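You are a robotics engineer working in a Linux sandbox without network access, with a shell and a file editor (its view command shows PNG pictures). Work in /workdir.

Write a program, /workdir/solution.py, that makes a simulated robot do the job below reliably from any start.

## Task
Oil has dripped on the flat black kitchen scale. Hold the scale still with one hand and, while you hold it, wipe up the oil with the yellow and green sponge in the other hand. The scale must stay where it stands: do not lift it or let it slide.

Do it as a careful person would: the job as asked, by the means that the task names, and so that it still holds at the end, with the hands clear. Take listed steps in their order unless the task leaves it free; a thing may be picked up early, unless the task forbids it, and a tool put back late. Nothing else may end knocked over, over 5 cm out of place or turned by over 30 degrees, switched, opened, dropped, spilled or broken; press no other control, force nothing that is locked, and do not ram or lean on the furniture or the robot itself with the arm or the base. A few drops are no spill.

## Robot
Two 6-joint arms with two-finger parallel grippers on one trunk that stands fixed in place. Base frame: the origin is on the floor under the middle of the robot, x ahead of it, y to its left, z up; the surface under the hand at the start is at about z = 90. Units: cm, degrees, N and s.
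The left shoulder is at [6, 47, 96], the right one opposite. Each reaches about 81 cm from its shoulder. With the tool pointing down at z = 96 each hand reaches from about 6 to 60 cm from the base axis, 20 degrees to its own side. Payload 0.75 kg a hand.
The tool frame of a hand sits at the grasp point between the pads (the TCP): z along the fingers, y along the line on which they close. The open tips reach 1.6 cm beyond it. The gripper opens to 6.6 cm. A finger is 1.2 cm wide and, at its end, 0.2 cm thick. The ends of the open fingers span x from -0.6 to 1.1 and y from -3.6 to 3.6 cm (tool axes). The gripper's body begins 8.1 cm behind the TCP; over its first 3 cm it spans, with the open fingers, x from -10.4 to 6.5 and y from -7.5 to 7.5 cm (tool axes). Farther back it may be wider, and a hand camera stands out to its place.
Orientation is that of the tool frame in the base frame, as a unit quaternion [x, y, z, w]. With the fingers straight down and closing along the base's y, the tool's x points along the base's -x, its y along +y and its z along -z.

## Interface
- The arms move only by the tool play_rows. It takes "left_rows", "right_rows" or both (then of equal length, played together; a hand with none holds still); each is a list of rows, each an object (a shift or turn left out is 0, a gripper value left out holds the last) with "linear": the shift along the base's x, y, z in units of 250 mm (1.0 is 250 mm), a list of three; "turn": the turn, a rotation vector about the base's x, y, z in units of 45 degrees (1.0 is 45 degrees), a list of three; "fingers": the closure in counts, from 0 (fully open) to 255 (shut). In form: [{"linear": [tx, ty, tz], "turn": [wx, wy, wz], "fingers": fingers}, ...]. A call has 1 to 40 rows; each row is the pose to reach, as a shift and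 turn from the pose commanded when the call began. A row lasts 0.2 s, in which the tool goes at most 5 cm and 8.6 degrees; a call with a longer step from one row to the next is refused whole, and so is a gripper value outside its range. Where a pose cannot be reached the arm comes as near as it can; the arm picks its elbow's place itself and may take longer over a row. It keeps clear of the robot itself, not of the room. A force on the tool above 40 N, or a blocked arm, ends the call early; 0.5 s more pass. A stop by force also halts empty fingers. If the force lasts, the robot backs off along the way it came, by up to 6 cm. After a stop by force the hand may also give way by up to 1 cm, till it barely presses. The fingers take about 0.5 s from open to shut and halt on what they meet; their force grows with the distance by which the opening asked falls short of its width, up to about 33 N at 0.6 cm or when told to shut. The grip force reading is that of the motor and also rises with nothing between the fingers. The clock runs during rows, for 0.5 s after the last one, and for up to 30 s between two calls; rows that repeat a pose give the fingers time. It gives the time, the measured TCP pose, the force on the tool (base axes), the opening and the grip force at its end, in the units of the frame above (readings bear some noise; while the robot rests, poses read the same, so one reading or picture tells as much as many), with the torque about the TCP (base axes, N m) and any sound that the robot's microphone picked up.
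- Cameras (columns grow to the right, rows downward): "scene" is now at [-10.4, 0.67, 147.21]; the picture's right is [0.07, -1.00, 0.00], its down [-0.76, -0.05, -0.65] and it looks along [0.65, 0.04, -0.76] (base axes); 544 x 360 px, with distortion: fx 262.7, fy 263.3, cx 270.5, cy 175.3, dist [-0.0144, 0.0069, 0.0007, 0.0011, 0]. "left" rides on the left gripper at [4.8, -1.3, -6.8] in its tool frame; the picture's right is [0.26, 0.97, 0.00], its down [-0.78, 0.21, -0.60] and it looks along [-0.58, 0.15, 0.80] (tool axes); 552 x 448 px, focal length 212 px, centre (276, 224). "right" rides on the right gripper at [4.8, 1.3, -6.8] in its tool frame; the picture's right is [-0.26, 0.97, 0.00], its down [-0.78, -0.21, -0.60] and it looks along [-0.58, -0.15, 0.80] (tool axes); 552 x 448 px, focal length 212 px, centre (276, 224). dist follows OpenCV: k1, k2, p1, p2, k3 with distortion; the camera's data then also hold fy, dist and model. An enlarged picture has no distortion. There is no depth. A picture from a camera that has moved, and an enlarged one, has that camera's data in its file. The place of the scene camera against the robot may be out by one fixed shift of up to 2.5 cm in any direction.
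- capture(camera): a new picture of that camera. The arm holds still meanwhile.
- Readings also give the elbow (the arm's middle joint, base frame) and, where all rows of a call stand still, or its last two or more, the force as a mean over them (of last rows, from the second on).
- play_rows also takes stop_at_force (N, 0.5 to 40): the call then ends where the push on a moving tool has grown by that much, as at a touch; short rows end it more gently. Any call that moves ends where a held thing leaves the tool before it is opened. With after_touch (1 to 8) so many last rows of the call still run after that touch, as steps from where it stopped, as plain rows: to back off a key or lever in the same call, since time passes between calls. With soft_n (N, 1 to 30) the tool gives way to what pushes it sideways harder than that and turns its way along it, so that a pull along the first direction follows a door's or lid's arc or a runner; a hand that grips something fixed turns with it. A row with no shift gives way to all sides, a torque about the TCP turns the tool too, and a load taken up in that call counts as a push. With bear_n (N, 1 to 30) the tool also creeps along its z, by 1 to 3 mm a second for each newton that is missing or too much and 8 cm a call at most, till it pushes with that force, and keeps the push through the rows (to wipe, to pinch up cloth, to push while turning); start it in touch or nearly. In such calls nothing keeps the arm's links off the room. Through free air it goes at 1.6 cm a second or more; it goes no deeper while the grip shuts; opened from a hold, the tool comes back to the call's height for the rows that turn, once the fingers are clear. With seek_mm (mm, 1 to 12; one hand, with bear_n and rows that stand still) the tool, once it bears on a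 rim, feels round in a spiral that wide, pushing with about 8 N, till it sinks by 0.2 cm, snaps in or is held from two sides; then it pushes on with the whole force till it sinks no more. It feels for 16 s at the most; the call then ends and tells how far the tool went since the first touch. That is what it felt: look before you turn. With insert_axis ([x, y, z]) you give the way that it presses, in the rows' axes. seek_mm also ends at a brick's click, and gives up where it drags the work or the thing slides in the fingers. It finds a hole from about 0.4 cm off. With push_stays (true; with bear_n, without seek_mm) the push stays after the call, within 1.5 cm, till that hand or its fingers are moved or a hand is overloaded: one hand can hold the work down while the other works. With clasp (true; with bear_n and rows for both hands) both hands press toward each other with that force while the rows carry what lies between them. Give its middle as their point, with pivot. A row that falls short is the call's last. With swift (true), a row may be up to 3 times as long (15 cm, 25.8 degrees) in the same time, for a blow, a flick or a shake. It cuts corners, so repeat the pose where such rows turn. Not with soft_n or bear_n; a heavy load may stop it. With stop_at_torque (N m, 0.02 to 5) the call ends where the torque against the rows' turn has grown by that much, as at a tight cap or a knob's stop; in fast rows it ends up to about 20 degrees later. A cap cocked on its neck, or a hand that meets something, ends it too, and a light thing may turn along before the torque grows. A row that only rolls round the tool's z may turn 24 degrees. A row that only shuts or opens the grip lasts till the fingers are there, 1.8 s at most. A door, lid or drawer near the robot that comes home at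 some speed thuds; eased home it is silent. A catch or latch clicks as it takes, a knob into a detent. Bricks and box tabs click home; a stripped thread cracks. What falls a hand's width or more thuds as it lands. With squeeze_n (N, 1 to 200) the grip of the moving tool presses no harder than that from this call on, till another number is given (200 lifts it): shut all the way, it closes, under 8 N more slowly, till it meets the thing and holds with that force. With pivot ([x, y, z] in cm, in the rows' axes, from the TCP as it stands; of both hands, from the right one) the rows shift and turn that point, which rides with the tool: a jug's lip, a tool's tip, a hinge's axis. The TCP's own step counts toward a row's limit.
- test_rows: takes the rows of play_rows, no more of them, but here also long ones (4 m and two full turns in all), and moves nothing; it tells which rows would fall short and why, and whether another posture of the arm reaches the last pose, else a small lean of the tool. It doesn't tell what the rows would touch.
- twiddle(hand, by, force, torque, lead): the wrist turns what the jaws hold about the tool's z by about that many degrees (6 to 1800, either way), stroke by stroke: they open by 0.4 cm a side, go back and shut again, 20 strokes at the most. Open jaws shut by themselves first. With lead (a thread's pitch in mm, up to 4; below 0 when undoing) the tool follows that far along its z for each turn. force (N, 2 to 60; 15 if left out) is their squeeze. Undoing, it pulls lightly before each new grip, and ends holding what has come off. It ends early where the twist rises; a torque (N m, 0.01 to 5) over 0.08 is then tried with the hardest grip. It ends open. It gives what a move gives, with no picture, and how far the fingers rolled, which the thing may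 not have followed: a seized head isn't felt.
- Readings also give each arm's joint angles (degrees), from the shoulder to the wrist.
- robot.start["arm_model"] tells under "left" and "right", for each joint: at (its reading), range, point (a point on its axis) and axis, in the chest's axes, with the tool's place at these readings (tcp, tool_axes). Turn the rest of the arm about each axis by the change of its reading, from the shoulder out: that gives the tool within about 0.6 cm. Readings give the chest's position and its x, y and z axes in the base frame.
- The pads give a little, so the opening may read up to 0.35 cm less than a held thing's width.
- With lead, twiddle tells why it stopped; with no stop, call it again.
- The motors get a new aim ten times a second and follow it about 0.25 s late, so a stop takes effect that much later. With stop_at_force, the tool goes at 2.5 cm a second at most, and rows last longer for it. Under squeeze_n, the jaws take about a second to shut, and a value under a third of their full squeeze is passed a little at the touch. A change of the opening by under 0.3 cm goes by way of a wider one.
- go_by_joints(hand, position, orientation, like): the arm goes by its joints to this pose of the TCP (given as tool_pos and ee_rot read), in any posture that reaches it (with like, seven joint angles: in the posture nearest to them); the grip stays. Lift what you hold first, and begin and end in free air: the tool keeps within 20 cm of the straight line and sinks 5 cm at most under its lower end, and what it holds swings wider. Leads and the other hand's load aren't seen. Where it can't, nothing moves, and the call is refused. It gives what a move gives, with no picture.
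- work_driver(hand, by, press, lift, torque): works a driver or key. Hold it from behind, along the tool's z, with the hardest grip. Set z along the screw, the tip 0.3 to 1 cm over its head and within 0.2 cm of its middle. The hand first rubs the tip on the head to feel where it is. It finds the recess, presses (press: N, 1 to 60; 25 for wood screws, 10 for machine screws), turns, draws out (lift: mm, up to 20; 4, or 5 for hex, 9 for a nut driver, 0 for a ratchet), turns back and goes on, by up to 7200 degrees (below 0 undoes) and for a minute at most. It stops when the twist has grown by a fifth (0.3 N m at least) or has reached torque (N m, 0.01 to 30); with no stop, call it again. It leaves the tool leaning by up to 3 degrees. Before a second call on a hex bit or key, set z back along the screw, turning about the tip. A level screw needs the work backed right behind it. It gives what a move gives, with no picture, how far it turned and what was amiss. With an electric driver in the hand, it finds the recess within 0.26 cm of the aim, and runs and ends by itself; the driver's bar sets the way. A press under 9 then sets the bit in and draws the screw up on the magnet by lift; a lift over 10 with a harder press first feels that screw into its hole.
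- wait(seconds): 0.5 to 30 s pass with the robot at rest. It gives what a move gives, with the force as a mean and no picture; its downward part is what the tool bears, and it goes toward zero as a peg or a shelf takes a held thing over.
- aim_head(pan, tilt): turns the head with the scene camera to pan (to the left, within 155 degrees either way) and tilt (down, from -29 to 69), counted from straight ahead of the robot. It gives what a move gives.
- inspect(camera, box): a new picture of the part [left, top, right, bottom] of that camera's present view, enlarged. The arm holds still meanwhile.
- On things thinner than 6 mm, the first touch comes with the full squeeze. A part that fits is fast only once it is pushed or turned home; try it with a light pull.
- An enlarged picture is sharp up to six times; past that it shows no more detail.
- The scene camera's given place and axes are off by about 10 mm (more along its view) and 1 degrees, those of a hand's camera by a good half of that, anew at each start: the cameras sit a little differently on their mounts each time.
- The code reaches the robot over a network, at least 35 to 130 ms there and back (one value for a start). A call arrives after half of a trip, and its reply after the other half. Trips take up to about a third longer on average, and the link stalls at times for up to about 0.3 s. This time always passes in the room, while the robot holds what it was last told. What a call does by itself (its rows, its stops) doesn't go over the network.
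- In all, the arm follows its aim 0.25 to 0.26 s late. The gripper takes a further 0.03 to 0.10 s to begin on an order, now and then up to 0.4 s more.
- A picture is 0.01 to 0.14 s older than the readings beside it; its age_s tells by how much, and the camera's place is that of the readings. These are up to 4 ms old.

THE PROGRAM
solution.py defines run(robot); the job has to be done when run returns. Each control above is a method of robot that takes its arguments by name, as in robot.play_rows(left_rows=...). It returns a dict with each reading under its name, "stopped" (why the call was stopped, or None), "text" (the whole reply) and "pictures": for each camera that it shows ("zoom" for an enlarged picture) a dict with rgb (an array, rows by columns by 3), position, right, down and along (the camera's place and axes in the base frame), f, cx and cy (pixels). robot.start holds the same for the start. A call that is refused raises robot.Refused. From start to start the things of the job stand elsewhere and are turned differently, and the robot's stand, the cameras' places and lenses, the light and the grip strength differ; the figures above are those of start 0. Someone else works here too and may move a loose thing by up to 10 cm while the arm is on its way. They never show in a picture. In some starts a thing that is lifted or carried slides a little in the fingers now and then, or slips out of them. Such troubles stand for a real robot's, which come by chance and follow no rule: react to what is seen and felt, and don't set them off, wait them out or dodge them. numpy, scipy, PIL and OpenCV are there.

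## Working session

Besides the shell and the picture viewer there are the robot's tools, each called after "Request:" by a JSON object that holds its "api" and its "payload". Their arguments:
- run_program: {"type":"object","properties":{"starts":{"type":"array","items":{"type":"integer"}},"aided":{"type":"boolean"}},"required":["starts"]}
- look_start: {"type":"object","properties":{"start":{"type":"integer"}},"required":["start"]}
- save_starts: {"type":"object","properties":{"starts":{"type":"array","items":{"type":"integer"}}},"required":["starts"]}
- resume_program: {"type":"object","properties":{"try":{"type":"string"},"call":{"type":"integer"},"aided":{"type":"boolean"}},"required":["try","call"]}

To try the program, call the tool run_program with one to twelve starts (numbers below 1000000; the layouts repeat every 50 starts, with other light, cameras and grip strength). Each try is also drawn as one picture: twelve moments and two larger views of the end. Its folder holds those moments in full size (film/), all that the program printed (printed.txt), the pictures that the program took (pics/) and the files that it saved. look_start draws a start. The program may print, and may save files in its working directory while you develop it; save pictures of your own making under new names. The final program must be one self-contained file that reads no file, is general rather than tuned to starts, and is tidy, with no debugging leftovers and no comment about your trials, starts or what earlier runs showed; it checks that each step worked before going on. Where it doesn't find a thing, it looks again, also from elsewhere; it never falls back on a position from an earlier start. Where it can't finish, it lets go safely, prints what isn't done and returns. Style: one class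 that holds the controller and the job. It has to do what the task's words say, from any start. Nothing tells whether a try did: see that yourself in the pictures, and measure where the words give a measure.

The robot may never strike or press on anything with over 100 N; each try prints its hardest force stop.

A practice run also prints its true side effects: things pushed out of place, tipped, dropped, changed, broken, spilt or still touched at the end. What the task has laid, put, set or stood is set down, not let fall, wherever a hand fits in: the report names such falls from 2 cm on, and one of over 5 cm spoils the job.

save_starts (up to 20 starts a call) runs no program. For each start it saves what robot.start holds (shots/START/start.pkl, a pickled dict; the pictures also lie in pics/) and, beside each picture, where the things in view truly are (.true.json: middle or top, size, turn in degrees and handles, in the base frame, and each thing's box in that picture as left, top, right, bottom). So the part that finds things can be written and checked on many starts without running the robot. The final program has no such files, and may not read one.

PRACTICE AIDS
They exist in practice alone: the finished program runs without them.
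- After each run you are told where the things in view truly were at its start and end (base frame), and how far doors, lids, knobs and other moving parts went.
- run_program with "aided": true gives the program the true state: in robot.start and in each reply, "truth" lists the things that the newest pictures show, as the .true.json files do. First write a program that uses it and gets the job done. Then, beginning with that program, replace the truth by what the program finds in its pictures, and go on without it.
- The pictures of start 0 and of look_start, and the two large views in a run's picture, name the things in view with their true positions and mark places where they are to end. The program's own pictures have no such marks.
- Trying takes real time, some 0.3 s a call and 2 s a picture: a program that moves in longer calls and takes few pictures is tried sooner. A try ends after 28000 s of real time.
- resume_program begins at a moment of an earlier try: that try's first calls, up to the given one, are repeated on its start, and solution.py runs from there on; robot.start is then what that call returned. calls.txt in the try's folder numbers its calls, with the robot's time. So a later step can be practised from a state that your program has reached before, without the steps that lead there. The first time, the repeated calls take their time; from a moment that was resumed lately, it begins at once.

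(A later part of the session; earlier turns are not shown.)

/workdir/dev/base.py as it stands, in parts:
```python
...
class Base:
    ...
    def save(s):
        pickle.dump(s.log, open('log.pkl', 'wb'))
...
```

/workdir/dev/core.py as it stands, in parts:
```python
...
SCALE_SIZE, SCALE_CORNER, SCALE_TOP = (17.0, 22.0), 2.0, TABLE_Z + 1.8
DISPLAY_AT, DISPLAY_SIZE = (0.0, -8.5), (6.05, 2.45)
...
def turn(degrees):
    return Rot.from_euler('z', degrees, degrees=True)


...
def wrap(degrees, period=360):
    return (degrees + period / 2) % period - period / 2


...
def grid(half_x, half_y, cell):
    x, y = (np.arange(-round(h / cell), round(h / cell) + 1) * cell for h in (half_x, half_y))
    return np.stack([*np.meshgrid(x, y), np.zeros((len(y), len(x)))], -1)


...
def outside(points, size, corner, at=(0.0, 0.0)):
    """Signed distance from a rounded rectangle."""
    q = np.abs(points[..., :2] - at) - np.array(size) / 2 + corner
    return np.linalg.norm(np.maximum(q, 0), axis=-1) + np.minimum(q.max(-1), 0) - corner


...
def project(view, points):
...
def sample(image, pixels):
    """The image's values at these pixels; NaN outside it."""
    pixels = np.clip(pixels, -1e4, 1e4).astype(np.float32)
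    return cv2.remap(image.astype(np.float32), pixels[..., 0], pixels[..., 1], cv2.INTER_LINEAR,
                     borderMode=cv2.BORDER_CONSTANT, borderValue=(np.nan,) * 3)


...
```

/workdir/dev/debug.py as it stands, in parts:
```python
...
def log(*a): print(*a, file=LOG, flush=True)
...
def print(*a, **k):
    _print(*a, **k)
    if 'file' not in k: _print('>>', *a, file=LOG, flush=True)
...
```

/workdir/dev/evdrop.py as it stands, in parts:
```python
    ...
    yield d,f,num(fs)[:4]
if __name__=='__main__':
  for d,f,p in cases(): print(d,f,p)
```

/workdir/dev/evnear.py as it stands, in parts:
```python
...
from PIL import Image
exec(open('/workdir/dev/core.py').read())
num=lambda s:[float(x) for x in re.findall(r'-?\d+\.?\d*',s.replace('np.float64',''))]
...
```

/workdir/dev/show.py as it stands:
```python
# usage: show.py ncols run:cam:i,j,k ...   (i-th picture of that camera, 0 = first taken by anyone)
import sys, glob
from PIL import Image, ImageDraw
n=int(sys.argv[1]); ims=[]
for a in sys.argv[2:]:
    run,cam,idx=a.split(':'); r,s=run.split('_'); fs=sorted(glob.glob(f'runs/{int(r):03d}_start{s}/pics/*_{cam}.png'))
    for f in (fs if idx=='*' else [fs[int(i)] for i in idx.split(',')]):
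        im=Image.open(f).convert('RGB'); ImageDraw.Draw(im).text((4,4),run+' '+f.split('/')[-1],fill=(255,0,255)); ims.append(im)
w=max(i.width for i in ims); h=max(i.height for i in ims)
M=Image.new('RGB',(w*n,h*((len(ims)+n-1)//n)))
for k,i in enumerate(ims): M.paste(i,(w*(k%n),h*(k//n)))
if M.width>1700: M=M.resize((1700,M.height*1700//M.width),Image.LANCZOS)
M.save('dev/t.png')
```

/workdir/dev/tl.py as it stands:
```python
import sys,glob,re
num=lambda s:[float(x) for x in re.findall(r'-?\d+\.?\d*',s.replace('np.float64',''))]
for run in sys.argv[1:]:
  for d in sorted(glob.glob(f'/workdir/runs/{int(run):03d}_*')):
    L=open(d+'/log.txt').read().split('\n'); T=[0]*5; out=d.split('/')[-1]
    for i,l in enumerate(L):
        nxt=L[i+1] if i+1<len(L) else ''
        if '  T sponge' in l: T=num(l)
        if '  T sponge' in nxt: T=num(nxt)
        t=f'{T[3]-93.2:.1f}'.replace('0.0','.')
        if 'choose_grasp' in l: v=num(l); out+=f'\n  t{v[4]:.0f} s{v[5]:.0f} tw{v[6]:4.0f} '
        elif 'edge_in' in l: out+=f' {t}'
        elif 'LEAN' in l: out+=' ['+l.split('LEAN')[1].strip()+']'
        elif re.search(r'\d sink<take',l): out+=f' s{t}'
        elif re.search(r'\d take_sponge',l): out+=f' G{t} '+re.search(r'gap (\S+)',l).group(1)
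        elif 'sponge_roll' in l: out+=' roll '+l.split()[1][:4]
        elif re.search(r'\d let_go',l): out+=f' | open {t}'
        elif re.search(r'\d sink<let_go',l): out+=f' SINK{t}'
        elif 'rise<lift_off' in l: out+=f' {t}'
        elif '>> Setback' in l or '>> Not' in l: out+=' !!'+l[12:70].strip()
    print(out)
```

```bash
cd /workdir; python dev/sm.py 54; python dev/tl.py 54; head -40 runs/054_start125/log.txt | cut -c1-220; python dev/show.py 3 54_125:scene:0,1,2,3 54_125:zoom:0,1 54_125:left:2
```

```text
125: !!no scale with oil on it was found. !!no scale with oil on it was found. !!no scale with oil on it was found. !!no scale with oil on it was found. !!no scale with oil on it was found. !!no scale with oil on it was found. !!no scale with oil on it was found. !!no scale with oil on it was found. !!wiping up the oil.
126: oil[20.13] oil[20.18]
   G t32 tw29 y62 nudged sc0.97 dz0.1 dyaw5 roll -2.7 gap 4.44 c96.2 y70 oil[20.24, 0.09] oil[] g4.44 oil[] g4.44 | rel c94.1 t97.8 ->91.6,93.2 y65 sc1.00 dz0.3 sc0.99 dz0.4 sc0.99 dz0.5
127: oil[19.09] oil[19.12]
   G t32 tw38 y76 nudged sc0.92 dz0.1 dyaw3 roll 3.32 gap 3.67 c95.2 y80 oil[19.27] oil[0.09] g3.47 oil[0.12] g3.47 | rel c93.8 t97.5 ->91.6,93.2 y78 sc0.97 dz-0.2 sc0.99 dz-0.1 sc0.99 dz0.0
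128: oil[18.87] oil[18.96]
   G t32 tw88 y-55 nudged sc0.97 dz0.0 dyaw3 roll -2.7 gap 3.5 c96.0 y-48 oil[19.11] oil[] g3.5 oil[] g3.5 | rel c94.1 t97.8 ->91.6,93.2 y-50 sc1.00 dz0.0 sc1.00 dz0.1 sc1.00 dz0.3
129: oil[19.98] oil[19.95, 0.12]
   G t32 tw29 y79 nudged sc0.98 dz-0.1 dyaw-2 roll -3.3 gap 4.19 c95.4 y81 oil[20.19] oil[] g3.35 oil[] g3.35 | rel c94.0 t97.7 ->91.6,93.2 y83 sc1.00 dz0.1 sc0.99 dz0.1 sc1.00 dz0.3
130: oil[20.24] oil[20.26]
   G t32 tw-17 y25 nudged sc0.96 dz-0.3 dyaw1 roll 7.48 gap 4.11 c95.3 y26 oil[19.98] oil[] g4.11 oil[] g3.96 | rel c94.2 t97.9 ->91.6,93.2 y25 sc1.00 dz0.2 sc1.00 dz0.2 sc1.00 dz0.4
131: oil[19.38] oil[18.89]
   G t40 tw-57 y-17 nudged sc0.95 dz-0.2 dyaw-3 roll 13.3 gap 3.67 c95.3 y-24 oil[19.0] oil[0.09] g3.38 oil[0.09] g3.38 | rel c94.1 t98.2 ->91.6,93.2 y-49 sc1.00 dz0.4 sc0.99 dz0.5 sc1.00 dz0.6 !!the sponge does not lie as it lay.
   G t40 tw-88 y-49
   G t40 tw-88 y-49 nudged sc0.95 dz-0.0 dyaw-3 roll 25.7 gap 3.72 c95.8 y-56 | rel c94.2 t98.3 ->91.6,93.2 y-42 sc1.00 dz0.5 sc0.99 dz0.5 sc1.00 dz0.7
132: oil[18.96] oil[18.76]
   G t43 tw-88 y-54 nudged sc0.97 dz-0.1 dyaw-4 roll 16.8 gap 3.78 c94.7 y-66 oil[19.01, 0.09] oil[0.09] g3.57 oil[0.12] g3.53 | rel c93.9 t97.9 ->91.6,93.2 y-75 sc0.99 dz-0.2 sc1.00 dz-0.2 sc1.00 dz-0.0
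133: oil[19.24] oil[19.41]
   G t41 tw28 y71 nudged sc0.97 dz0.2 dyaw5 roll 2.73 gap 3.76 c96.0 y80 oil[19.26, 0.27] oil[0.23] g3.66 oil[0.29] g3.66 | rel c94.2 t97.8 ->91.6,93.2 y80 sc1.00 dz-0.1 sc0.99 dz-0.0 sc1.00 dz0.2
134: oil[20.7] oil[20.66]
   G t34 tw59 y-82 nudged sc0.99 dz0.0 dyaw2 roll 0.12 gap 4.29 c95.8 y-77 oil[20.92, 0.09] oil[0.09] g4.29 oil[0.09] g4.29 | rel c94.0 t97.6 ->91.6,93.2 y-75 sc0.95 dz-0.1 sc0.99 dz-0.1 sc0.99 dz0.1
170: oil[20.13] oil[20.2]
   G t32 tw51 y88 nudged sc0.96 dz0.0 dyaw-0 roll -2.8 gap 3.58 c95.4 y89 oil[20.17] oil[0.12] g3.52 oil[] g3.52 | rel c94.0 t97.7 ->91.6,93.2 y-86 sc1.00 dz-0.2 sc1.00 dz-0.2 sc1.00 dz0.0
190: oil[20.64]
   G t40 tw-6 y38 nudged sc0.96 dz-0.2 dyaw-3 roll 3.53 gap 4.44 c95.7 y35 | rel c94.5 t98.2 ->91.6,93.2 y-86 sc1.00 dz0.2 sc1.00 dz0.3 sc1.00 dz0.5
   G t40 tw-147 y-86 roll 1.70 gap 6.6 c95.4 y-89 oil[20.53] oil[20.29] oil[] oil[] sc0.96 dz0.1 sc0.97 dz0.1 sc1.00 dz0.3
   G t40 tw23 y84
   G t40 tw23 y84 roll 0.86 gap 4.46 c95.7 y85 | rel c94.4 t98.3 ->91.6,93.2 y46 sc0.99 dz0.0 sc1.00 dz0.1 sc1.00 dz0.2
054_start125 !!no scale with oil on it was found. !!no scale with oil on it was found. !!no scale with oil on it was found. !!no scale with oil on it was found. !!no scale with oil on it was found. !!no scale with oil on it was found. !!no scale with oil on it was found. !!no scale with oil on it was found. !!wiping up the oil.
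054_start126
  t32 s1 tw  29  . . . . . . . [0.1 h -1.4] s. s0.1 G. 4.72 roll -2.7 | open . . . .
054_start127
  t32 s1 tw  38  . . . . . . . [0.5 h -1.3] s. s. G. 4.48 roll 3.32 | open . . . .
054_start128
  t32 s1 tw  88  . . . . . . . [0.0 h -1.3] s. s. G. 4.44 roll -2.7 | open . . .
054_start129
  t32 s1 tw  29  . . . . . 0.1 . [0.4 h -1.4] s. s. G. 4.35 roll -3.3 | open . . . .
054_start130
  t32 s-1 tw -17  . . . . . 0.1 . [0.8 h -1.3] s. s. G. 4.37 roll 7.48 | open . . . .
054_start131
  t40 s-1 tw -57  . . . . . . . [0.6 h -1.3] s. s0.3 G0.1 4.6 roll 13.3 | open . . . !!the sponge does not lie as it lay.
  t40 s-1 tw -88 
  t40 s-1 tw -88  . . . . . . . [-1.3 h -1.2] s0.1 s0.4 G0.2 4.63 roll 25.7 | open . . .
054_start132
  t43 s-1 tw -88  . . . . . . . [-1.1 h -1.3] s0.1 s0.3 G0.1 4.62 roll 16.8 | open . . .
054_start133
  t41 s1 tw  28  . . . . . . . [-0.4 h -1.2] s. s. G. 4.67 roll 2.73 | open . . . .
054_start134
  t34 s1 tw  59  . . . . . . . [-0.2 h -1.2] s. s. G. 4.71 roll 0.12 | open . . . .
054_start170
  t32 s1 tw  51  . . . . . . . [0.2 h -1.4] s. s. G. 4.5 roll -2.8 | open . . . .
054_start190
  t40 s-1 tw  -6  . . . . . . . [-0.6 h -1.3] s. s. G. 4.7 roll 3.53 | open . . . . .
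  t40 s-1 tw-147  . . . . . . . [-0.1 h -1.3] s. s. G. 4.56 roll 1.70 | open . . .
  t40 s1 tw  23 
  t40 s1 tw  23  . . . . . . . [-0.0 h -1.4] s. s. G. 4.73 roll 0.86 | open . . .
1 2.6 move<park<prepare l [ 28.32  32.74 110.43] st 43.4 F [10.1, -8.2, 6.4] gap 6.6 0.1 -  
      T sponge [45.8, -23.9, 91.6] top 93.2 yaw 55
2 capture prepare left
    calibrate (array([-0.76, -0.09, -0.05]), np.float64(1.0))
3 5.3 move<park<prepare r [ 28.25 -39.91 110.24] st 41.5 F [10.4, 4.6, 7.2] gap 6.6 0.1 -  
4 capture prepare right
    calibrate (array([-0.13, -0.43,  0.46]), np.float64(1.0))
5 aim_head views<locate_scale<prepare 
6 capture views<locate_scale<prepare scene
    fit_scale [ 52.25   6.59  91.76 167.06] tip [ 0. -0.] sc 0.44 seen 1.00 m 0.00
    find_scale 0.6374263857341735
7 aim_head views<locate_scale<prepare 
8 capture views<locate_scale<prepare scene
    fit_scale [ 52.17   7.13  91.7  167.12] tip [ 0. -0.] sc 0.43 seen 1.00 m 0.00
    find_scale 0.6299430319460727
9 aim_head views<locate_scale<prepare 
10 capture views<locate_scale<prepare scene
    fit_scale [ 52.24   5.93  91.94 167.  ] tip [0. 0.] sc 0.44 seen 1.00 m 0.00
    find_scale 0.6425641577520516
11 12.7 move<views<locate_scale l [ 27.77  16.59 114.08] st 53.3 F [-8.3, 14.3, -14.7] gap 6.6 0.0 -  
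12 capture views<locate_scale<prepare left
13 14.8 move<park<views l [ 28.11  32.51 109.94] st 43.2 F [9.9, -7.1, 8.8] gap 6.6 0.1 -  
    fit_scale [ 44.94   5.65  91.46 254.42] tip [-4.37  2.45] sc 1.00 seen 1.00 m 0.00
    find_scale 0.47331236719665887
>> Setback: no scale with oil on it was found.
14 aim_head views<locate_scale<prepare 
15 capture views<locate_scale<prepare scene
    fit_scale [ 52.18   6.58  91.8  167.32] tip [ 0. -0.] sc 0.43 seen 1.00 m 0.00
    find_scale 0.6405107433323564
16 aim_head views<locate_scale<prepare 
17 capture views<locate_scale<prepare scene
    fit_scale [ 52.07   7.09  91.77 167.14] tip [ 0. -0.] sc 0.43 seen 1.00 m 0.00
    find_scale 0.6298870484686401
18 aim_head views<locate_scale<prepare 
19 capture views<locate_scale<prepare scene
    fit_scale [ 52.4    5.94  91.82 166.86] tip [ 0. -0.] sc 0.44 seen 1.00 m 0.00
    find_scale 0.6388455497142439
20 22.0 move<views<locate_scale l [ 27.82  16.19 113.97] st 53.4 F [-9.4, 14.0, -14.4] gap 6.6 0.0 -  
21 capture views<locate_scale<prepare left
22 24.1 move<park<views l [ 28.26  32.89 110.07] st 43.2 F [10.4, -8.0, 9.8] gap 6.6 0.0 -  Traceback (most recent call last):
  File "/workdir/dev/show.py", line 7, in <module>
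    for f in (fs if idx=='*' else [fs[int(i)] for i in idx.split(',')]):
                                   ~~^^^^^^^^
IndexError: list index out of range
```

View /workdir/dev/t.png

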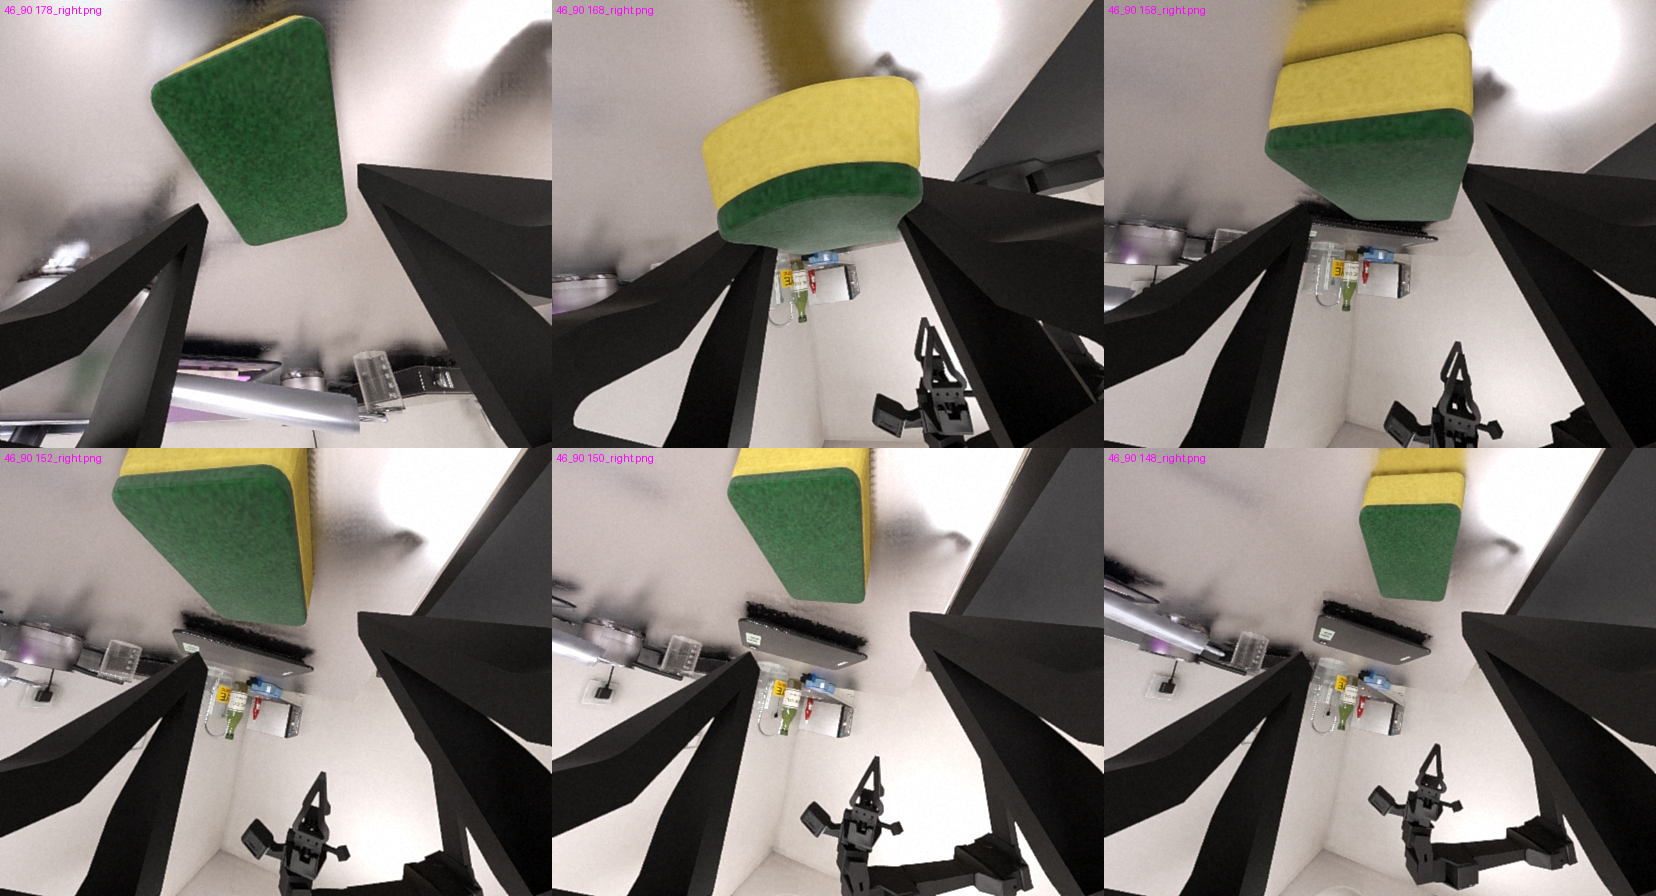

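```bash
cd /workdir; python dev/show.py 2 54_125:scene:1,2,3 54_125:left:2
```

```text
(no output)
```

View /workdir/dev/t.png

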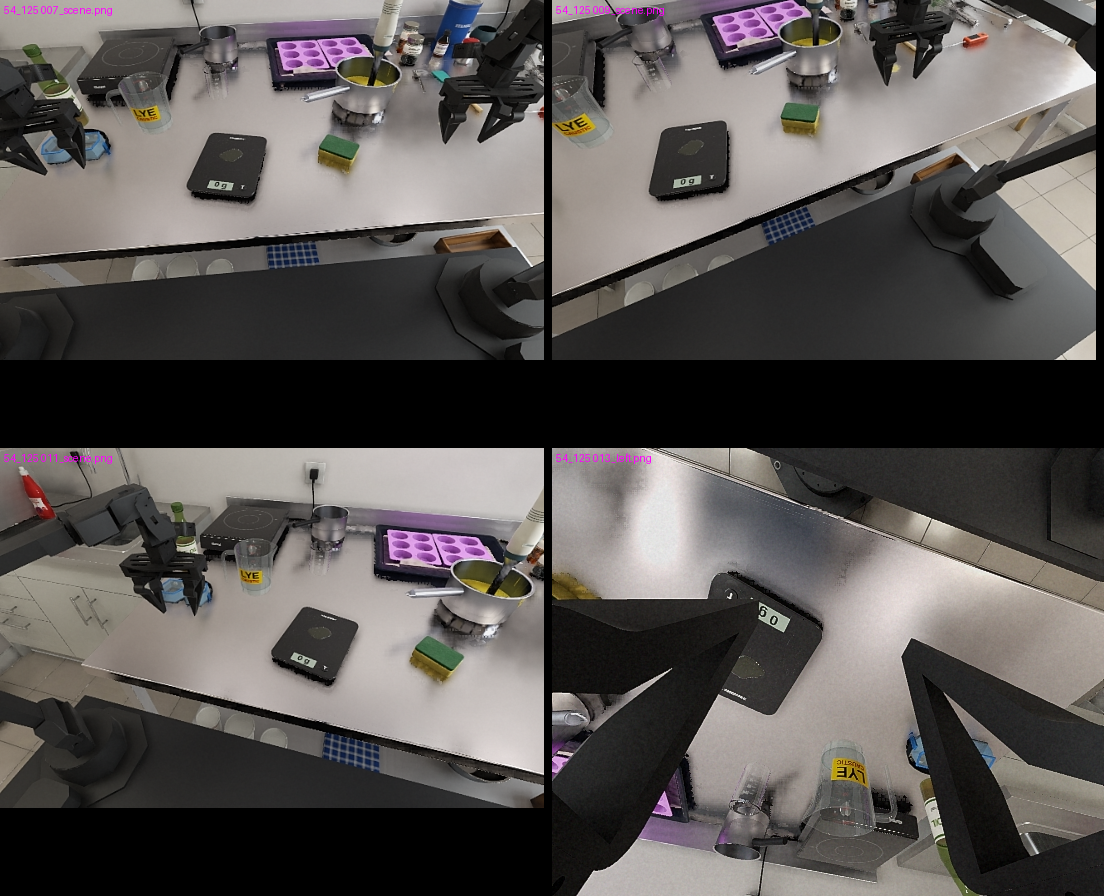

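```bash
cd /workdir; cat > dev/evfind.py <<'E'
import json,numpy as np
from PIL import Image
exec(open('/workdir/dev/core.py').read())
def load(f):
    j=json.load(open(f.replace('.png','.json'))); v={k:(np.array(x) if isinstance(x,list) else x) for k,x in j.items()}
    v['rgb']=np.array(Image.open(f).convert('RGB')); return v
ims=[]
import glob
for f in ['runs/054_start125/pics/007_scene.png', sorted(glob.glob('runs/022_start25/pics/*_scene.png'))[1]]:
    view=load(f); near=(44,5); spans=(20,32); cell=.4
    light = np.log(view['rgb'].astype(np.float32)[..., 1] + 20)
    plane = grid(spans[0] + 16, spans[1] + 16, cell) + [near[0], near[1], SCALE_TOP]
    flat = sample(light, project(view, plane))
    dark, bright = np.nanpercentile(flat, [5, 85]); print(np.exp([dark,bright])-20)
    flat = np.nan_to_num(np.clip((flat - (dark + bright) / 2) / (bright - dark) * 4, -1, 1)).astype(np.float32)
    ims.append(flat); res=[]
    for yaw in range(0,360,5):
        local = grid(16, 16, cell) @ turn(yaw).as_matrix()
        gap, display = outside(local, SCALE_SIZE, SCALE_CORNER), outside(local, DISPLAY_SIZE, 0, DISPLAY_AT) < 0
        pattern = np.where(display, 5.0, np.where(gap < 0, -1.0, gap < 3))
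        match = cv2.matchTemplate(flat, pattern.astype(np.float32), cv2.TM_CCORR) / np.abs(pattern).sum()
        _, score, _, (col, row) = cv2.minMaxLoc(match); res.append((round(score,2),yaw,plane[row+40,col+40][:2].round(1).tolist()))
    print(sorted(res,reverse=True)[:14])
Image.fromarray(np.uint8((np.hstack(ims)+1)*127)).resize((362*4,241*4),0).save('dev/t.png')
E
python dev/evfind.py
```

```text
[ 33.35874123 176.18907548]
[(0.64, 170, [52.0, 6.6]), (0.64, 165, [52.0, 6.6]), (0.63, 350, [51.2, 2.6]), (0.62, 345, [51.2, 2.6]), (0.62, 255, [47.6, 5.8]), (0.62, 175, [51.6, 6.6]), (0.61, 340, [50.8, 2.6]), (0.61, 260, [47.6, 6.2]), (0.61, 75, [52.8, 4.6]), (0.6, 355, [51.2, 2.6]), (0.6, 180, [51.2, 6.6]), (0.6, 160, [52.0, 6.6]), (0.6, 85, [52.8, 4.2]), (0.6, 80, [52.8, 4.2])]
[ 35.65419238 186.05981379]
[(0.72, 255, [47.2, 7.0]), (0.71, 260, [47.2, 7.4]), (0.69, 250, [47.2, 7.0]), (0.67, 345, [49.6, 4.6]), (0.66, 265, [47.2, 7.4]), (0.66, 170, [50.4, 8.2]), (0.66, 165, [50.4, 8.2]), (0.66, 80, [51.6, 6.2]), (0.66, 75, [51.6, 6.2]), (0.65, 350, [49.6, 4.6]), (0.65, 340, [49.6, 4.6]), (0.64, 175, [50.0, 8.2]), (0.64, 160, [50.8, 8.2]), (0.64, 70, [51.6, 6.2])]
```

View /workdir/dev/t.png

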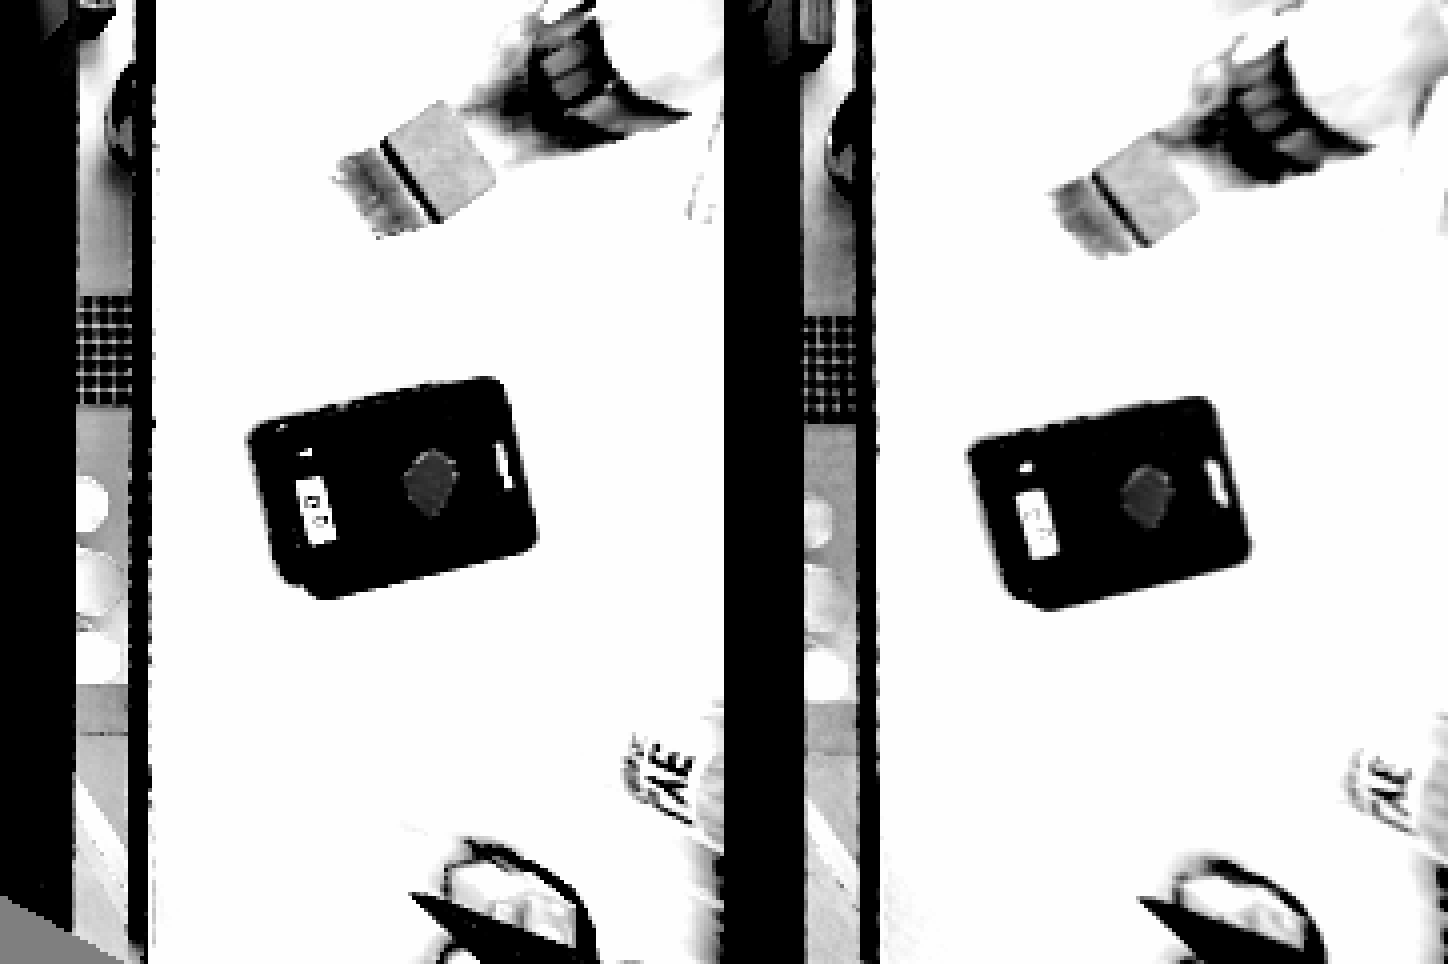

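```bash
cd /workdir; ls shots | sort -n | tr '\n' ' '; echo; cat shots/0/pics/000_scene.true.json | head -c 1200; echo; ls -d runs/* | wc -l; ls -d runs/* | sed 's/.*start//' | sort -n | uniq | tr '\n' ' '
```

```text
0 1 2 3 4 5 6 7 8 9 10 11 12 13 14 15 16 17 18 19 20 21 22 23 24 25 26 27 28 29 30 31 32 33 34 35 36 37 38 39 40 41 42 43 44 45 46 47 48 49 
{"time_s": 0.0, "things": [{"name": "sponge", "centre": [47.0, -7.9, 91.6], "corners": [[50.8, -11.8, 91.7], [49.1, -3.0, 92.9], [43.2, -4.1, 90.3], [44.9, -12.9, 90.3]], "top_z": 93.2, "box": [296, 134, 332, 159]}, {"name": "kitchen scale", "centre": [43.0, 10.0, 90.9], "size": [17.0, 22.0, 1.8], "yaw": -90.0, "tilt": 0, "foot_top_z": [90.0, 91.8], "box": [219, 129, 283, 184]}, {"name": "kitchen scale tare button", "centre": [34.4, 4.5, 91.9], "handles": [[34.4, 4.5, 92.1]], "moves": "slides", "axis": [0.0, 0.0, -1.0], "now": -0.0, "shut_open": [0.0, 0.2], "box": [266, 173, 273, 179]}, {"name": "probe thermometer", "centre": [58.0, -87.1, 90.9], "size": [21.3, 3.2, 1.8], "yaw": -90.0, "tilt": 0, "foot_top_z": [90.0, 91.8], "box": [527, 132, 553, 135]}, {"name": "spatula with a wooden handle", "centre": [73.5, -68.5, 90.6], "size": [27.0, 4.9, 1.3], "yaw": -178.0, "tilt": 0, "foot_top_z": [90.0, 91.3], "box": [456, 86, 501, 131]}]}
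220
0 1 2 3 5 7 8 11 13 15 16 19 20 21 22 23 24 25 26 27 28 29 30 31 32 33 34 35 36 37 38 39 40 41 42 43 44 45 46 47 48 49 50 51 52 53 54 55 56 57 58 59 60 61 62 63 64 65 66 67 68 69 70 73 74 77 78 79 82 83 84 86 90 95 100 101 102 103 104 105 106 107 108 109 110 111 112 113 114 115 116 117 118 119 120 121 122 123 124 125 126 127 128 129 130 131 132 133 134 137 140 145 153 163 170 174 190 
```

Request:
{"api": "save_starts", "payload": {"starts": [1000,1001,1002,1003,1004,1005,1006,1007,1008,1009,1010,1011,1012,1013,1014,1015,1016,1017,1018,1019]}}

```text
shots/1000: start.pkl, pics/000_scene.true.json, pics/000_right.true.json, pics/000_left.true.json
shots/1001: start.pkl, pics/000_scene.true.json, pics/000_right.true.json, pics/000_left.true.json
shots/1002: start.pkl, pics/000_scene.true.json, pics/000_right.true.json, pics/000_left.true.json
shots/1003: start.pkl, pics/000_scene.true.json, pics/000_right.true.json, pics/000_left.true.json
shots/1004: start.pkl, pics/000_scene.true.json, pics/000_right.true.json, pics/000_left.true.json
shots/1005: start.pkl, pics/000_scene.true.json, pics/000_right.true.json, pics/000_left.true.json
shots/1006: start.pkl, pics/000_scene.true.json, pics/000_right.true.json, pics/000_left.true.json
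shots/1007: start.pkl, pics/000_scene.true.json, pics/000_right.true.json, pics/000_left.true.json
shots/1008: start.pkl, pics/000_scene.true.json, pics/000_right.true.json, pics/000_left.true.json
shots/1009: start.pkl, pics/000_scene.true.json, pics/000_right.true.json, pics/000_left.true.json
shots/1010: start.pkl, pics/000_scene.true.json, pics/000_right.true.json, pics/000_left.true.json
shots/1011: start.pkl, pics/000_scene.true.json, pics/000_right.true.json, pics/000_left.true.json
shots/1012: start.pkl, pics/000_scene.true.json, pics/000_right.true.json, pics/000_left.true.json
shots/1013: start.pkl, pics/000_scene.true.json, pics/000_right.true.json, pics/000_left.true.json
shots/1014: start.pkl, pics/000_scene.true.json, pics/000_right.true.json, pics/000_left.true.json
shots/1015: start.pkl, pics/000_scene.true.json, pics/000_right.true.json, pics/000_left.true.json
shots/1016: start.pkl, pics/000_scene.true.json, pics/000_right.true.json, pics/000_left.true.json
shots/1017: start.pkl, pics/000_scene.true.json, pics/000_right.true.json, pics/000_left.true.json
shots/1018: start.pkl, pics/000_scene.true.json, pics/000_right.true.json, pics/000_left.true.json
shots/1019: start.pkl, pics/000_scene.true.json, pics/000_right.true.json, pics/000_left.true.json
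```

Request:
{"api": "save_starts", "payload": {"starts": [1020,1021,1022,1023,1024,1025,1026,1027,1028,1029,1030,1031,1032,1033,1034,1035,1036,1037,1038,1039]}}

```text
shots/1020: start.pkl, pics/000_scene.true.json, pics/000_right.true.json, pics/000_left.true.json
shots/1021: start.pkl, pics/000_scene.true.json, pics/000_right.true.json, pics/000_left.true.json
shots/1022: start.pkl, pics/000_scene.true.json, pics/000_right.true.json, pics/000_left.true.json
shots/1023: start.pkl, pics/000_scene.true.json, pics/000_right.true.json, pics/000_left.true.json
shots/1024: start.pkl, pics/000_scene.true.json, pics/000_right.true.json, pics/000_left.true.json
shots/1025: start.pkl, pics/000_scene.true.json, pics/000_right.true.json, pics/000_left.true.json
shots/1026: start.pkl, pics/000_scene.true.json, pics/000_right.true.json, pics/000_left.true.json
shots/1027: start.pkl, pics/000_scene.true.json, pics/000_right.true.json, pics/000_left.true.json
shots/1028: start.pkl, pics/000_scene.true.json, pics/000_right.true.json, pics/000_left.true.json
shots/1029: start.pkl, pics/000_scene.true.json, pics/000_right.true.json, pics/000_left.true.json
shots/1030: start.pkl, pics/000_scene.true.json, pics/000_right.true.json, pics/000_left.true.json
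shots/1031: start.pkl, pics/000_scene.true.json, pics/000_right.true.json, pics/000_left.true.json
shots/1032: start.pkl, pics/000_scene.true.json, pics/000_right.true.json, pics/000_left.true.json
shots/1033: start.pkl, pics/000_scene.true.json, pics/000_right.true.json, pics/000_left.true.json
shots/1034: start.pkl, pics/000_scene.true.json, pics/000_right.true.json, pics/000_left.true.json
shots/1035: start.pkl, pics/000_scene.true.json, pics/000_right.true.json, pics/000_left.true.json
shots/1036: start.pkl, pics/000_scene.true.json, pics/000_right.true.json, pics/000_left.true.json
shots/1037: start.pkl, pics/000_scene.true.json, pics/000_right.true.json, pics/000_left.true.json
shots/1038: start.pkl, pics/000_scene.true.json, pics/000_right.true.json, pics/000_left.true.json
shots/1039: start.pkl, pics/000_scene.true.json, pics/000_right.true.json, pics/000_left.true.json
```

Request:
{"api": "save_starts", "payload": {"starts": [1040,1041,1042,1043,1044,1045,1046,1047,1048,1049,1075,1125,1175,1225,1090,1140,1095,1145,1053,1103]}}

```text
shots/1040: start.pkl, pics/000_scene.true.json, pics/000_right.true.json, pics/000_left.true.json
shots/1041: start.pkl, pics/000_scene.true.json, pics/000_right.true.json, pics/000_left.true.json
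shots/1042: start.pkl, pics/000_scene.true.json, pics/000_right.true.json, pics/000_left.true.json
shots/1043: start.pkl, pics/000_scene.true.json, pics/000_right.true.json, pics/000_left.true.json
shots/1044: start.pkl, pics/000_scene.true.json, pics/000_right.true.json, pics/000_left.true.json
shots/1045: start.pkl, pics/000_scene.true.json, pics/000_right.true.json, pics/000_left.true.json
shots/1046: start.pkl, pics/000_scene.true.json, pics/000_right.true.json, pics/000_left.true.json
shots/1047: start.pkl, pics/000_scene.true.json, pics/000_right.true.json, pics/000_left.true.json
shots/1048: start.pkl, pics/000_scene.true.json, pics/000_right.true.json, pics/000_left.true.json
shots/1049: start.pkl, pics/000_scene.true.json, pics/000_right.true.json, pics/000_left.true.json
shots/1075: start.pkl, pics/000_scene.true.json, pics/000_right.true.json, pics/000_left.true.json
shots/1125: start.pkl, pics/000_scene.true.json, pics/000_right.true.json, pics/000_left.true.json
shots/1175: start.pkl, pics/000_scene.true.json, pics/000_right.true.json, pics/000_left.true.json
shots/1225: start.pkl, pics/000_scene.true.json, pics/000_right.true.json, pics/000_left.true.json
shots/1090: start.pkl, pics/000_scene.true.json, pics/000_right.true.json, pics/000_left.true.json
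shots/1140: start.pkl, pics/000_scene.true.json, pics/000_right.true.json, pics/000_left.true.json
shots/1095: start.pkl, pics/000_scene.true.json, pics/000_right.true.json, pics/000_left.true.json
shots/1145: start.pkl, pics/000_scene.true.json, pics/000_right.true.json, pics/000_left.true.json
shots/1053: start.pkl, pics/000_scene.true.json, pics/000_right.true.json, pics/000_left.true.json
shots/1103: start.pkl, pics/000_scene.true.json, pics/000_right.true.json, pics/000_left.true.json
```

```bash
cd /workdir; nproc; cat > dev/evfind2.py <<'E'
import json,glob,pickle,sys,os,numpy as np
from PIL import Image
from multiprocessing import Pool
exec(open('/workdir/dev/core.py').read())
cv2.setNumThreads(1)
def load(f):
    j=json.load(open(f.replace('.png','.json'))); v={k:(np.array(x) if isinstance(x,list) else x) for k,x in j.items()}
    v['rgb']=np.array(Image.open(f).convert('RGB')); return v
def truth(s,name='kitchen scale'):
    for cam in ('scene','left','right'):
      for o in (0,1000):
        for t in json.load(open(f'shots/{s%50+o}/pics/000_{cam}.true.json'))['things']:
            if t['name']==name: return t
cases={}
for d in sorted(glob.glob('runs/0[2-9]*_start*')):
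    s=int(d.split('start')[-1]); fs=sorted(glob.glob(d+'/pics/00[5-9]_scene.png'))
    if fs and os.path.exists(d+'/log.txt') and 'prepare' in open(d+'/log.txt').readline(): cases[('r',s)]=fs[0]
for d in glob.glob('shots/*'): cases[('s',int(d.split('/')[1]))]=d+'/pics/000_scene.png'
VAR=[(5,1,3),(10,3,3),(10,5,3),(15,6,3),(15,6,2),(20,8,3),(30,12,3)]
def work(item):
    (kind,s),f=item; view=load(f); t=truth(s); near=(44,5); spans=(20,32); cell=.4
    light = np.log(view['rgb'].astype(np.float32)[..., 1] + 20)
    plane = grid(spans[0] + 16, spans[1] + 16, cell) + [near[0], near[1], SCALE_TOP]
    flat = sample(light, project(view, plane))
    dark, bright = np.nanpercentile(flat, [5, 85])
    flat = np.nan_to_num(np.clip((flat - (dark + bright) / 2) / (bright - dark) * 4, -1, 1)).astype(np.float32)
    out=np.zeros((len(VAR),2))-1
    for yaw in range(0,360,5):
        local = grid(16, 16, cell) @ turn(yaw).as_matrix()
        gap, display = outside(local, SCALE_SIZE, SCALE_CORNER), outside(local, DISPLAY_SIZE, 0, DISPLAY_AT)
        for k,(a,b,w) in enumerate(VAR):
            pattern = np.select([display<0,display<1.2,gap<0,gap<w],[a,-b,-1,1]).astype(np.float32)
            match = cv2.matchTemplate(flat, pattern, cv2.TM_CCORR) / np.abs(pattern).sum()
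            _, score, _, (col, row) = cv2.minMaxLoc(match)
            dy=abs(wrap(yaw-t['yaw'])); dp=np.linalg.norm(plane[row+40,col+40][:2]-t['centre'][:2])
            if dy<12 and dp<5: out[k,0]=max(out[k,0],score)
            elif dy>40 or dp>8: out[k,1]=max(out[k,1],score)
    return (kind,s),out
if __name__=='__main__':
    R=Pool().map(work,sorted(cases.items())); np.set_printoptions(precision=2,suppress=True,linewidth=200)
    for kind in 'rs':
        A=np.array([o for (k,s),o in R if k==kind]); m=A[...,0]-A[...,1]
        print(kind,len(A),'\n true min',A[...,0].min(0),'\n true p10',np.percentile(A[...,0],10,axis=0),'\n false max',A[...,1].max(0),'\n margin min',m.min(0),'\n margin p10',np.percentile(m,10,axis=0),'\n wrong',(m<0).sum(0))
    for key,o in R:
        if (o[:,0]-o[:,1]).min()<0.04: print(key,o[:,0],o[:,0]-o[:,1])
E
time python dev/evfind2.py
```

```text
2
r 100 
 true min [-1. -1. -1. -1. -1. -1. -1.] 
 true p10 [0.68 0.7  0.69 0.71 0.71 0.72 0.72] 
 false max [0.72 0.68 0.62 0.62 0.62 0.6  0.58] 
 margin min [-1.53 -1.52 -1.48 -1.49 -1.51 -1.49 -1.49] 
 margin p10 [0.05 0.1  0.14 0.14 0.15 0.16 0.18] 
 wrong [2 1 1 1 1 1 1]
s 110 
 true min [-1. -1. -1. -1. -1. -1. -1.] 
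 true p10 [0.43 0.38 0.4  0.39 0.19 0.41 0.31] 
 false max [0.68 0.64 0.58 0.58 0.57 0.57 0.56] 
 margin min [-1.4  -1.54 -1.49 -1.52 -1.55 -1.52 -1.56] 
 margin p10 [-0.07 -0.04 -0.03 -0.03 -0.32 -0.03 -0.18] 
 wrong [28 21 16 13 27 14 15]
('r', 50) [0.71 0.71 0.71 0.71 0.71 0.72 0.72] [0.03 0.06 0.11 0.11 0.12 0.13 0.16]
('r', 55) [0.68 0.7  0.69 0.71 0.69 0.72 0.73] [0.02 0.07 0.12 0.13 0.13 0.16 0.19]
('r', 105) [0.68 0.7  0.7  0.71 0.69 0.72 0.73] [0.02 0.07 0.12 0.12 0.12 0.15 0.18]
('r', 109) [0.72 0.72 0.72 0.73 0.73 0.73 0.74] [0.03 0.08 0.12 0.12 0.14 0.14 0.17]
('r', 122) [0.63 0.66 0.65 0.67 0.65 0.68 0.7 ] [0.   0.05 0.1  0.11 0.1  0.13 0.16]
('r', 125) [0.62 0.64 0.64 0.65 0.64 0.67 0.68] [-0.02  0.03  0.08  0.08  0.08  0.11  0.14]
('r', 137) [-1. -1. -1. -1. -1. -1. -1.] [-1.53 -1.52 -1.48 -1.49 -1.51 -1.49 -1.49]
('r', 153) [0.68 0.69 0.69 0.7  0.69 0.7  0.71] [0.03 0.07 0.12 0.12 0.13 0.14 0.17]
('s', 3) [0.51 0.54 0.53 0.55 0.54 0.57 0.6 ] [0.02 0.08 0.11 0.12 0.09 0.13 0.14]
('s', 5) [0.46 0.49 0.48 0.51 0.48 0.53 0.56] [-0.01  0.03  0.06  0.07  0.06  0.09  0.12]
('s', 6) [0.47 0.48 0.46 0.48 0.47 0.49 0.51] [-0.04 -0.03 -0.03 -0.02 -0.05 -0.01 -0.  ]
('s', 9) [0.51 0.54 0.52 0.55 0.54 0.57 0.59] [0.03 0.06 0.09 0.09 0.07 0.11 0.12]
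('s', 10) [0.44 0.46 0.45 0.48 0.46 0.5  0.53] [-0.03 -0.01  0.03  0.04  0.05  0.06  0.08]
('s', 11) [0.49 0.5  0.48 0.5  0.48 0.51 0.52] [-0.    0.01  0.01  0.02 -0.01  0.03  0.03]
('s', 12) [ 0.39  0.34  0.35  0.33  0.33  0.32 -1.  ] [-0.1  -0.15 -0.12 -0.15 -0.2  -0.17 -1.5 ]
('s', 15) [0.5  0.52 0.5  0.53 0.51 0.54 0.56] [0.03 0.06 0.09 0.09 0.09 0.11 0.12]
('s', 17) [0.5  0.51 0.48 0.51 0.5  0.51 0.53] [-0.02  0.    0.02  0.03  0.02  0.04  0.02]
('s', 18) [0.54 0.54 0.51 0.53 0.5  0.53 0.53] [0.08 0.09 0.09 0.08 0.   0.07 0.04]
('s', 19) [0.46 0.48 0.45 0.48 0.47 0.49 0.5 ] [-0.01  0.02  0.04  0.05  0.01  0.06  0.07]
('s', 20) [0.49 0.51 0.48 0.51 0.5  0.52 0.53] [0.02 0.05 0.07 0.08 0.06 0.09 0.1 ]
('s', 22) [0.48 0.51 0.49 0.52 0.5  0.54 0.57] [0.03 0.06 0.09 0.1  0.11 0.12 0.14]
('s', 23) [ 0.37 -1.    0.31 -1.   -1.   -1.   -1.  ] [-0.13 -1.49 -0.13 -1.46 -1.49 -1.45 -1.47]
('s', 25) [0.52 0.55 0.53 0.56 0.57 0.58 0.6 ] [0.04 0.08 0.08 0.09 0.06 0.11 0.12]
('s', 26) [0.46 0.46 0.43 0.46 0.44 0.46 0.49] [ 0.01  0.01  0.02  0.03 -0.01  0.03  0.04]
('s', 31) [0.53 0.53 0.51 0.53 0.49 0.53 0.55] [0.06 0.07 0.05 0.07 0.01 0.07 0.03]
('s', 32) [ 0.44 -1.    0.38 -1.   -1.   -1.   -1.  ] [-0.12 -1.54 -0.11 -1.51 -1.55 -1.52 -1.55]
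('s', 33) [0.49 0.48 0.46 0.48 0.48 0.49 0.51] [ 0.02  0.03  0.03  0.04 -0.01  0.02 -0.  ]
('s', 35) [ 0.45 -1.    0.39 -1.   -1.   -1.   -1.  ] [-0.09 -1.52 -0.08 -1.48 -1.49 -1.48 -1.47]
('s', 36) [ 0.42  0.46  0.45  0.48 -1.    0.5   0.54] [-0.03  0.01  0.02  0.02 -1.49  0.03  0.04]
('s', 37) [0.47 0.49 0.46 0.49 0.49 0.5  0.52] [0.03 0.05 0.06 0.07 0.07 0.08 0.08]
('s', 38) [0.5  0.48 0.49 0.5  0.48 0.5  0.52] [ 0.02  0.01  0.03  0.04 -0.    0.05  0.06]
('s', 39) [0.58 0.6  0.59 0.61 0.61 0.62 0.64] [0.03 0.06 0.08 0.09 0.1  0.1  0.13]
('s', 42) [0.45 0.48 0.45 0.49 0.46 0.5  0.53] [-0.01  0.02  0.05  0.06  0.01  0.08  0.1 ]
('s', 43) [0.44 0.47 0.46 0.49 0.49 0.51 0.55] [-0.03  0.01  0.03  0.02 -0.    0.02  0.02]
('s', 45) [ 0.45  0.36  0.38  0.3  -1.   -1.   -1.  ] [-0.08 -0.16 -0.08 -0.17 -1.46 -1.46 -1.46]
('s', 46) [0.37 0.38 0.37 0.4  0.39 0.42 0.46] [-0.01  0.    0.04  0.04 -0.    0.05  0.05]
('s', 47) [0.51 0.53 0.52 0.54 0.52 0.56 0.58] [0.04 0.05 0.06 0.07 0.02 0.08 0.08]
('s', 48) [0.51 0.52 0.5  0.52 0.51 0.53 0.55] [0.08 0.09 0.08 0.09 0.04 0.09 0.09]
('s', 49) [0.48 0.49 0.46 0.48 0.46 0.49 0.51] [0.05 0.06 0.08 0.08 0.04 0.09 0.1 ]
('s', 1002) [0.53 0.56 0.55 0.57 0.55 0.59 0.61] [0.03 0.07 0.11 0.12 0.05 0.12 0.11]
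('s', 1006) [0.54 0.54 0.52 0.54 0.53 0.55 0.58] [0.04 0.07 0.08 0.1  0.07 0.11 0.1 ]
('s', 1007) [0.4  0.41 0.4  0.44 0.48 0.47 0.51] [-0.05 -0.03 -0.02  0.02 -0.01  0.03  0.04]
('s', 1008) [0.46 0.5  0.49 0.52 0.52 0.54 0.57] [0.04 0.08 0.09 0.09 0.02 0.08 0.07]
('s', 1010) [0.48 0.51 0.49 0.52 0.5  0.54 0.57] [-0.03 -0.    0.01  0.03 -0.02  0.05  0.08]
('s', 1012) [0.53 0.54 0.51 0.53 0.53 0.53 0.54] [0.   0.02 0.04 0.05 0.07 0.06 0.06]
('s', 1014) [0.51 0.54 0.52 0.55 0.54 0.56 0.58] [0.04 0.06 0.06 0.05 0.01 0.05 0.04]
('s', 1015) [0.51 0.53 0.51 0.54 0.53 0.56 0.59] [0.03 0.07 0.07 0.1  0.07 0.12 0.13]
('s', 1016) [0.39 0.42 0.41 0.44 0.43 0.47 0.5 ] [0.02 0.05 0.08 0.08 0.08 0.1  0.11]
('s', 1017) [0.52 0.54 0.52 0.54 0.54 0.55 0.57] [0.02 0.05 0.08 0.08 0.03 0.06 0.04]
('s', 1019) [0.43 0.47 0.44 0.47 0.46 0.48 0.5 ] [-0.07 -0.01  0.01  0.02 -0.01  0.03  0.04]
('s', 1021) [0.48 0.51 0.5  0.53 0.53 0.55 0.57] [0.01 0.04 0.05 0.07 0.01 0.08 0.1 ]
('s', 1022) [0.53 0.55 0.54 0.57 0.53 0.58 0.61] [0.05 0.09 0.11 0.09 0.02 0.08 0.07]
('s', 1025) [0.44 0.48 0.47 0.51 0.53 0.53 0.57] [-0.04  0.01  0.05  0.06  0.06  0.08  0.09]
('s', 1026) [0.45 0.45 0.42 0.44 0.46 0.46 0.49] [0.05 0.04 0.05 0.04 0.03 0.05 0.05]
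('s', 1027) [0.5  0.52 0.51 0.53 0.52 0.55 0.57] [0.03 0.07 0.11 0.11 0.08 0.12 0.13]
('s', 1032) [ 0.44 -1.    0.38 -1.   -1.   -1.   -1.  ] [-0.11 -1.53 -0.12 -1.52 -1.53 -1.52 -1.52]
('s', 1033) [0.41 0.44 0.44 0.46 0.47 0.48 0.5 ] [-0.07 -0.03 -0.01  0.01 -0.01  0.03  0.01]
('s', 1034) [0.45 0.45 0.42 0.44 0.43 0.46 0.47] [ 0.   -0.   -0.01  0.01 -0.08 -0.01 -0.05]
('s', 1035) [ 0.44 -1.   -1.   -1.   -1.   -1.   -1.  ] [-0.08 -1.51 -1.46 -1.47 -1.48 -1.46 -1.46]
('s', 1040) [-1. -1. -1. -1. -1. -1. -1.] [-1.4  -1.41 -1.37 -1.39 -1.39 -1.4  -1.41]
('s', 1044) [0.48 0.51 0.5  0.53 0.52 0.55 0.58] [0.01 0.04 0.06 0.07 0.02 0.08 0.1 ]
('s', 1045) [ 0.43 -1.    0.35 -1.   -1.   -1.   -1.  ] [-0.06 -1.48 -0.08 -1.45 -1.43 -1.45 -1.45]
('s', 1046) [0.42 0.41 0.41 0.42 0.42 0.44 0.46] [-0.02 -0.03 -0.   -0.01 -0.07 -0.02 -0.03]
('s', 1049) [0.49 0.5  0.47 0.5  0.47 0.51 0.52] [ 0.   -0.    0.    0.   -0.06  0.01  0.01]
('s', 1075) [0.52 0.54 0.53 0.56 0.55 0.58 0.6 ] [0.02 0.06 0.07 0.1  0.06 0.1  0.1 ]
('s', 1090) [0.56 0.55 0.52 0.54 0.52 0.55 0.56] [0.06 0.08 0.08 0.09 0.03 0.1  0.09]
('s', 1095) [ 0.48 -1.   -1.   -1.   -1.   -1.   -1.  ] [-0.08 -1.53 -1.49 -1.49 -1.48 -1.48 -1.48]
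('s', 1145) [ 0.48  0.38  0.4  -1.   -1.   -1.   -1.  ] [-0.08 -0.15 -0.08 -1.5  -1.53 -1.52 -1.56]
('s', 1225) [0.45 0.48 0.46 0.5  0.49 0.51 0.54] [-0.04 -0.01  0.01  0.02 -0.03  0.03  0.04]
real	0m30.822s
user	0m57.539s
sys	0m0.486s
```

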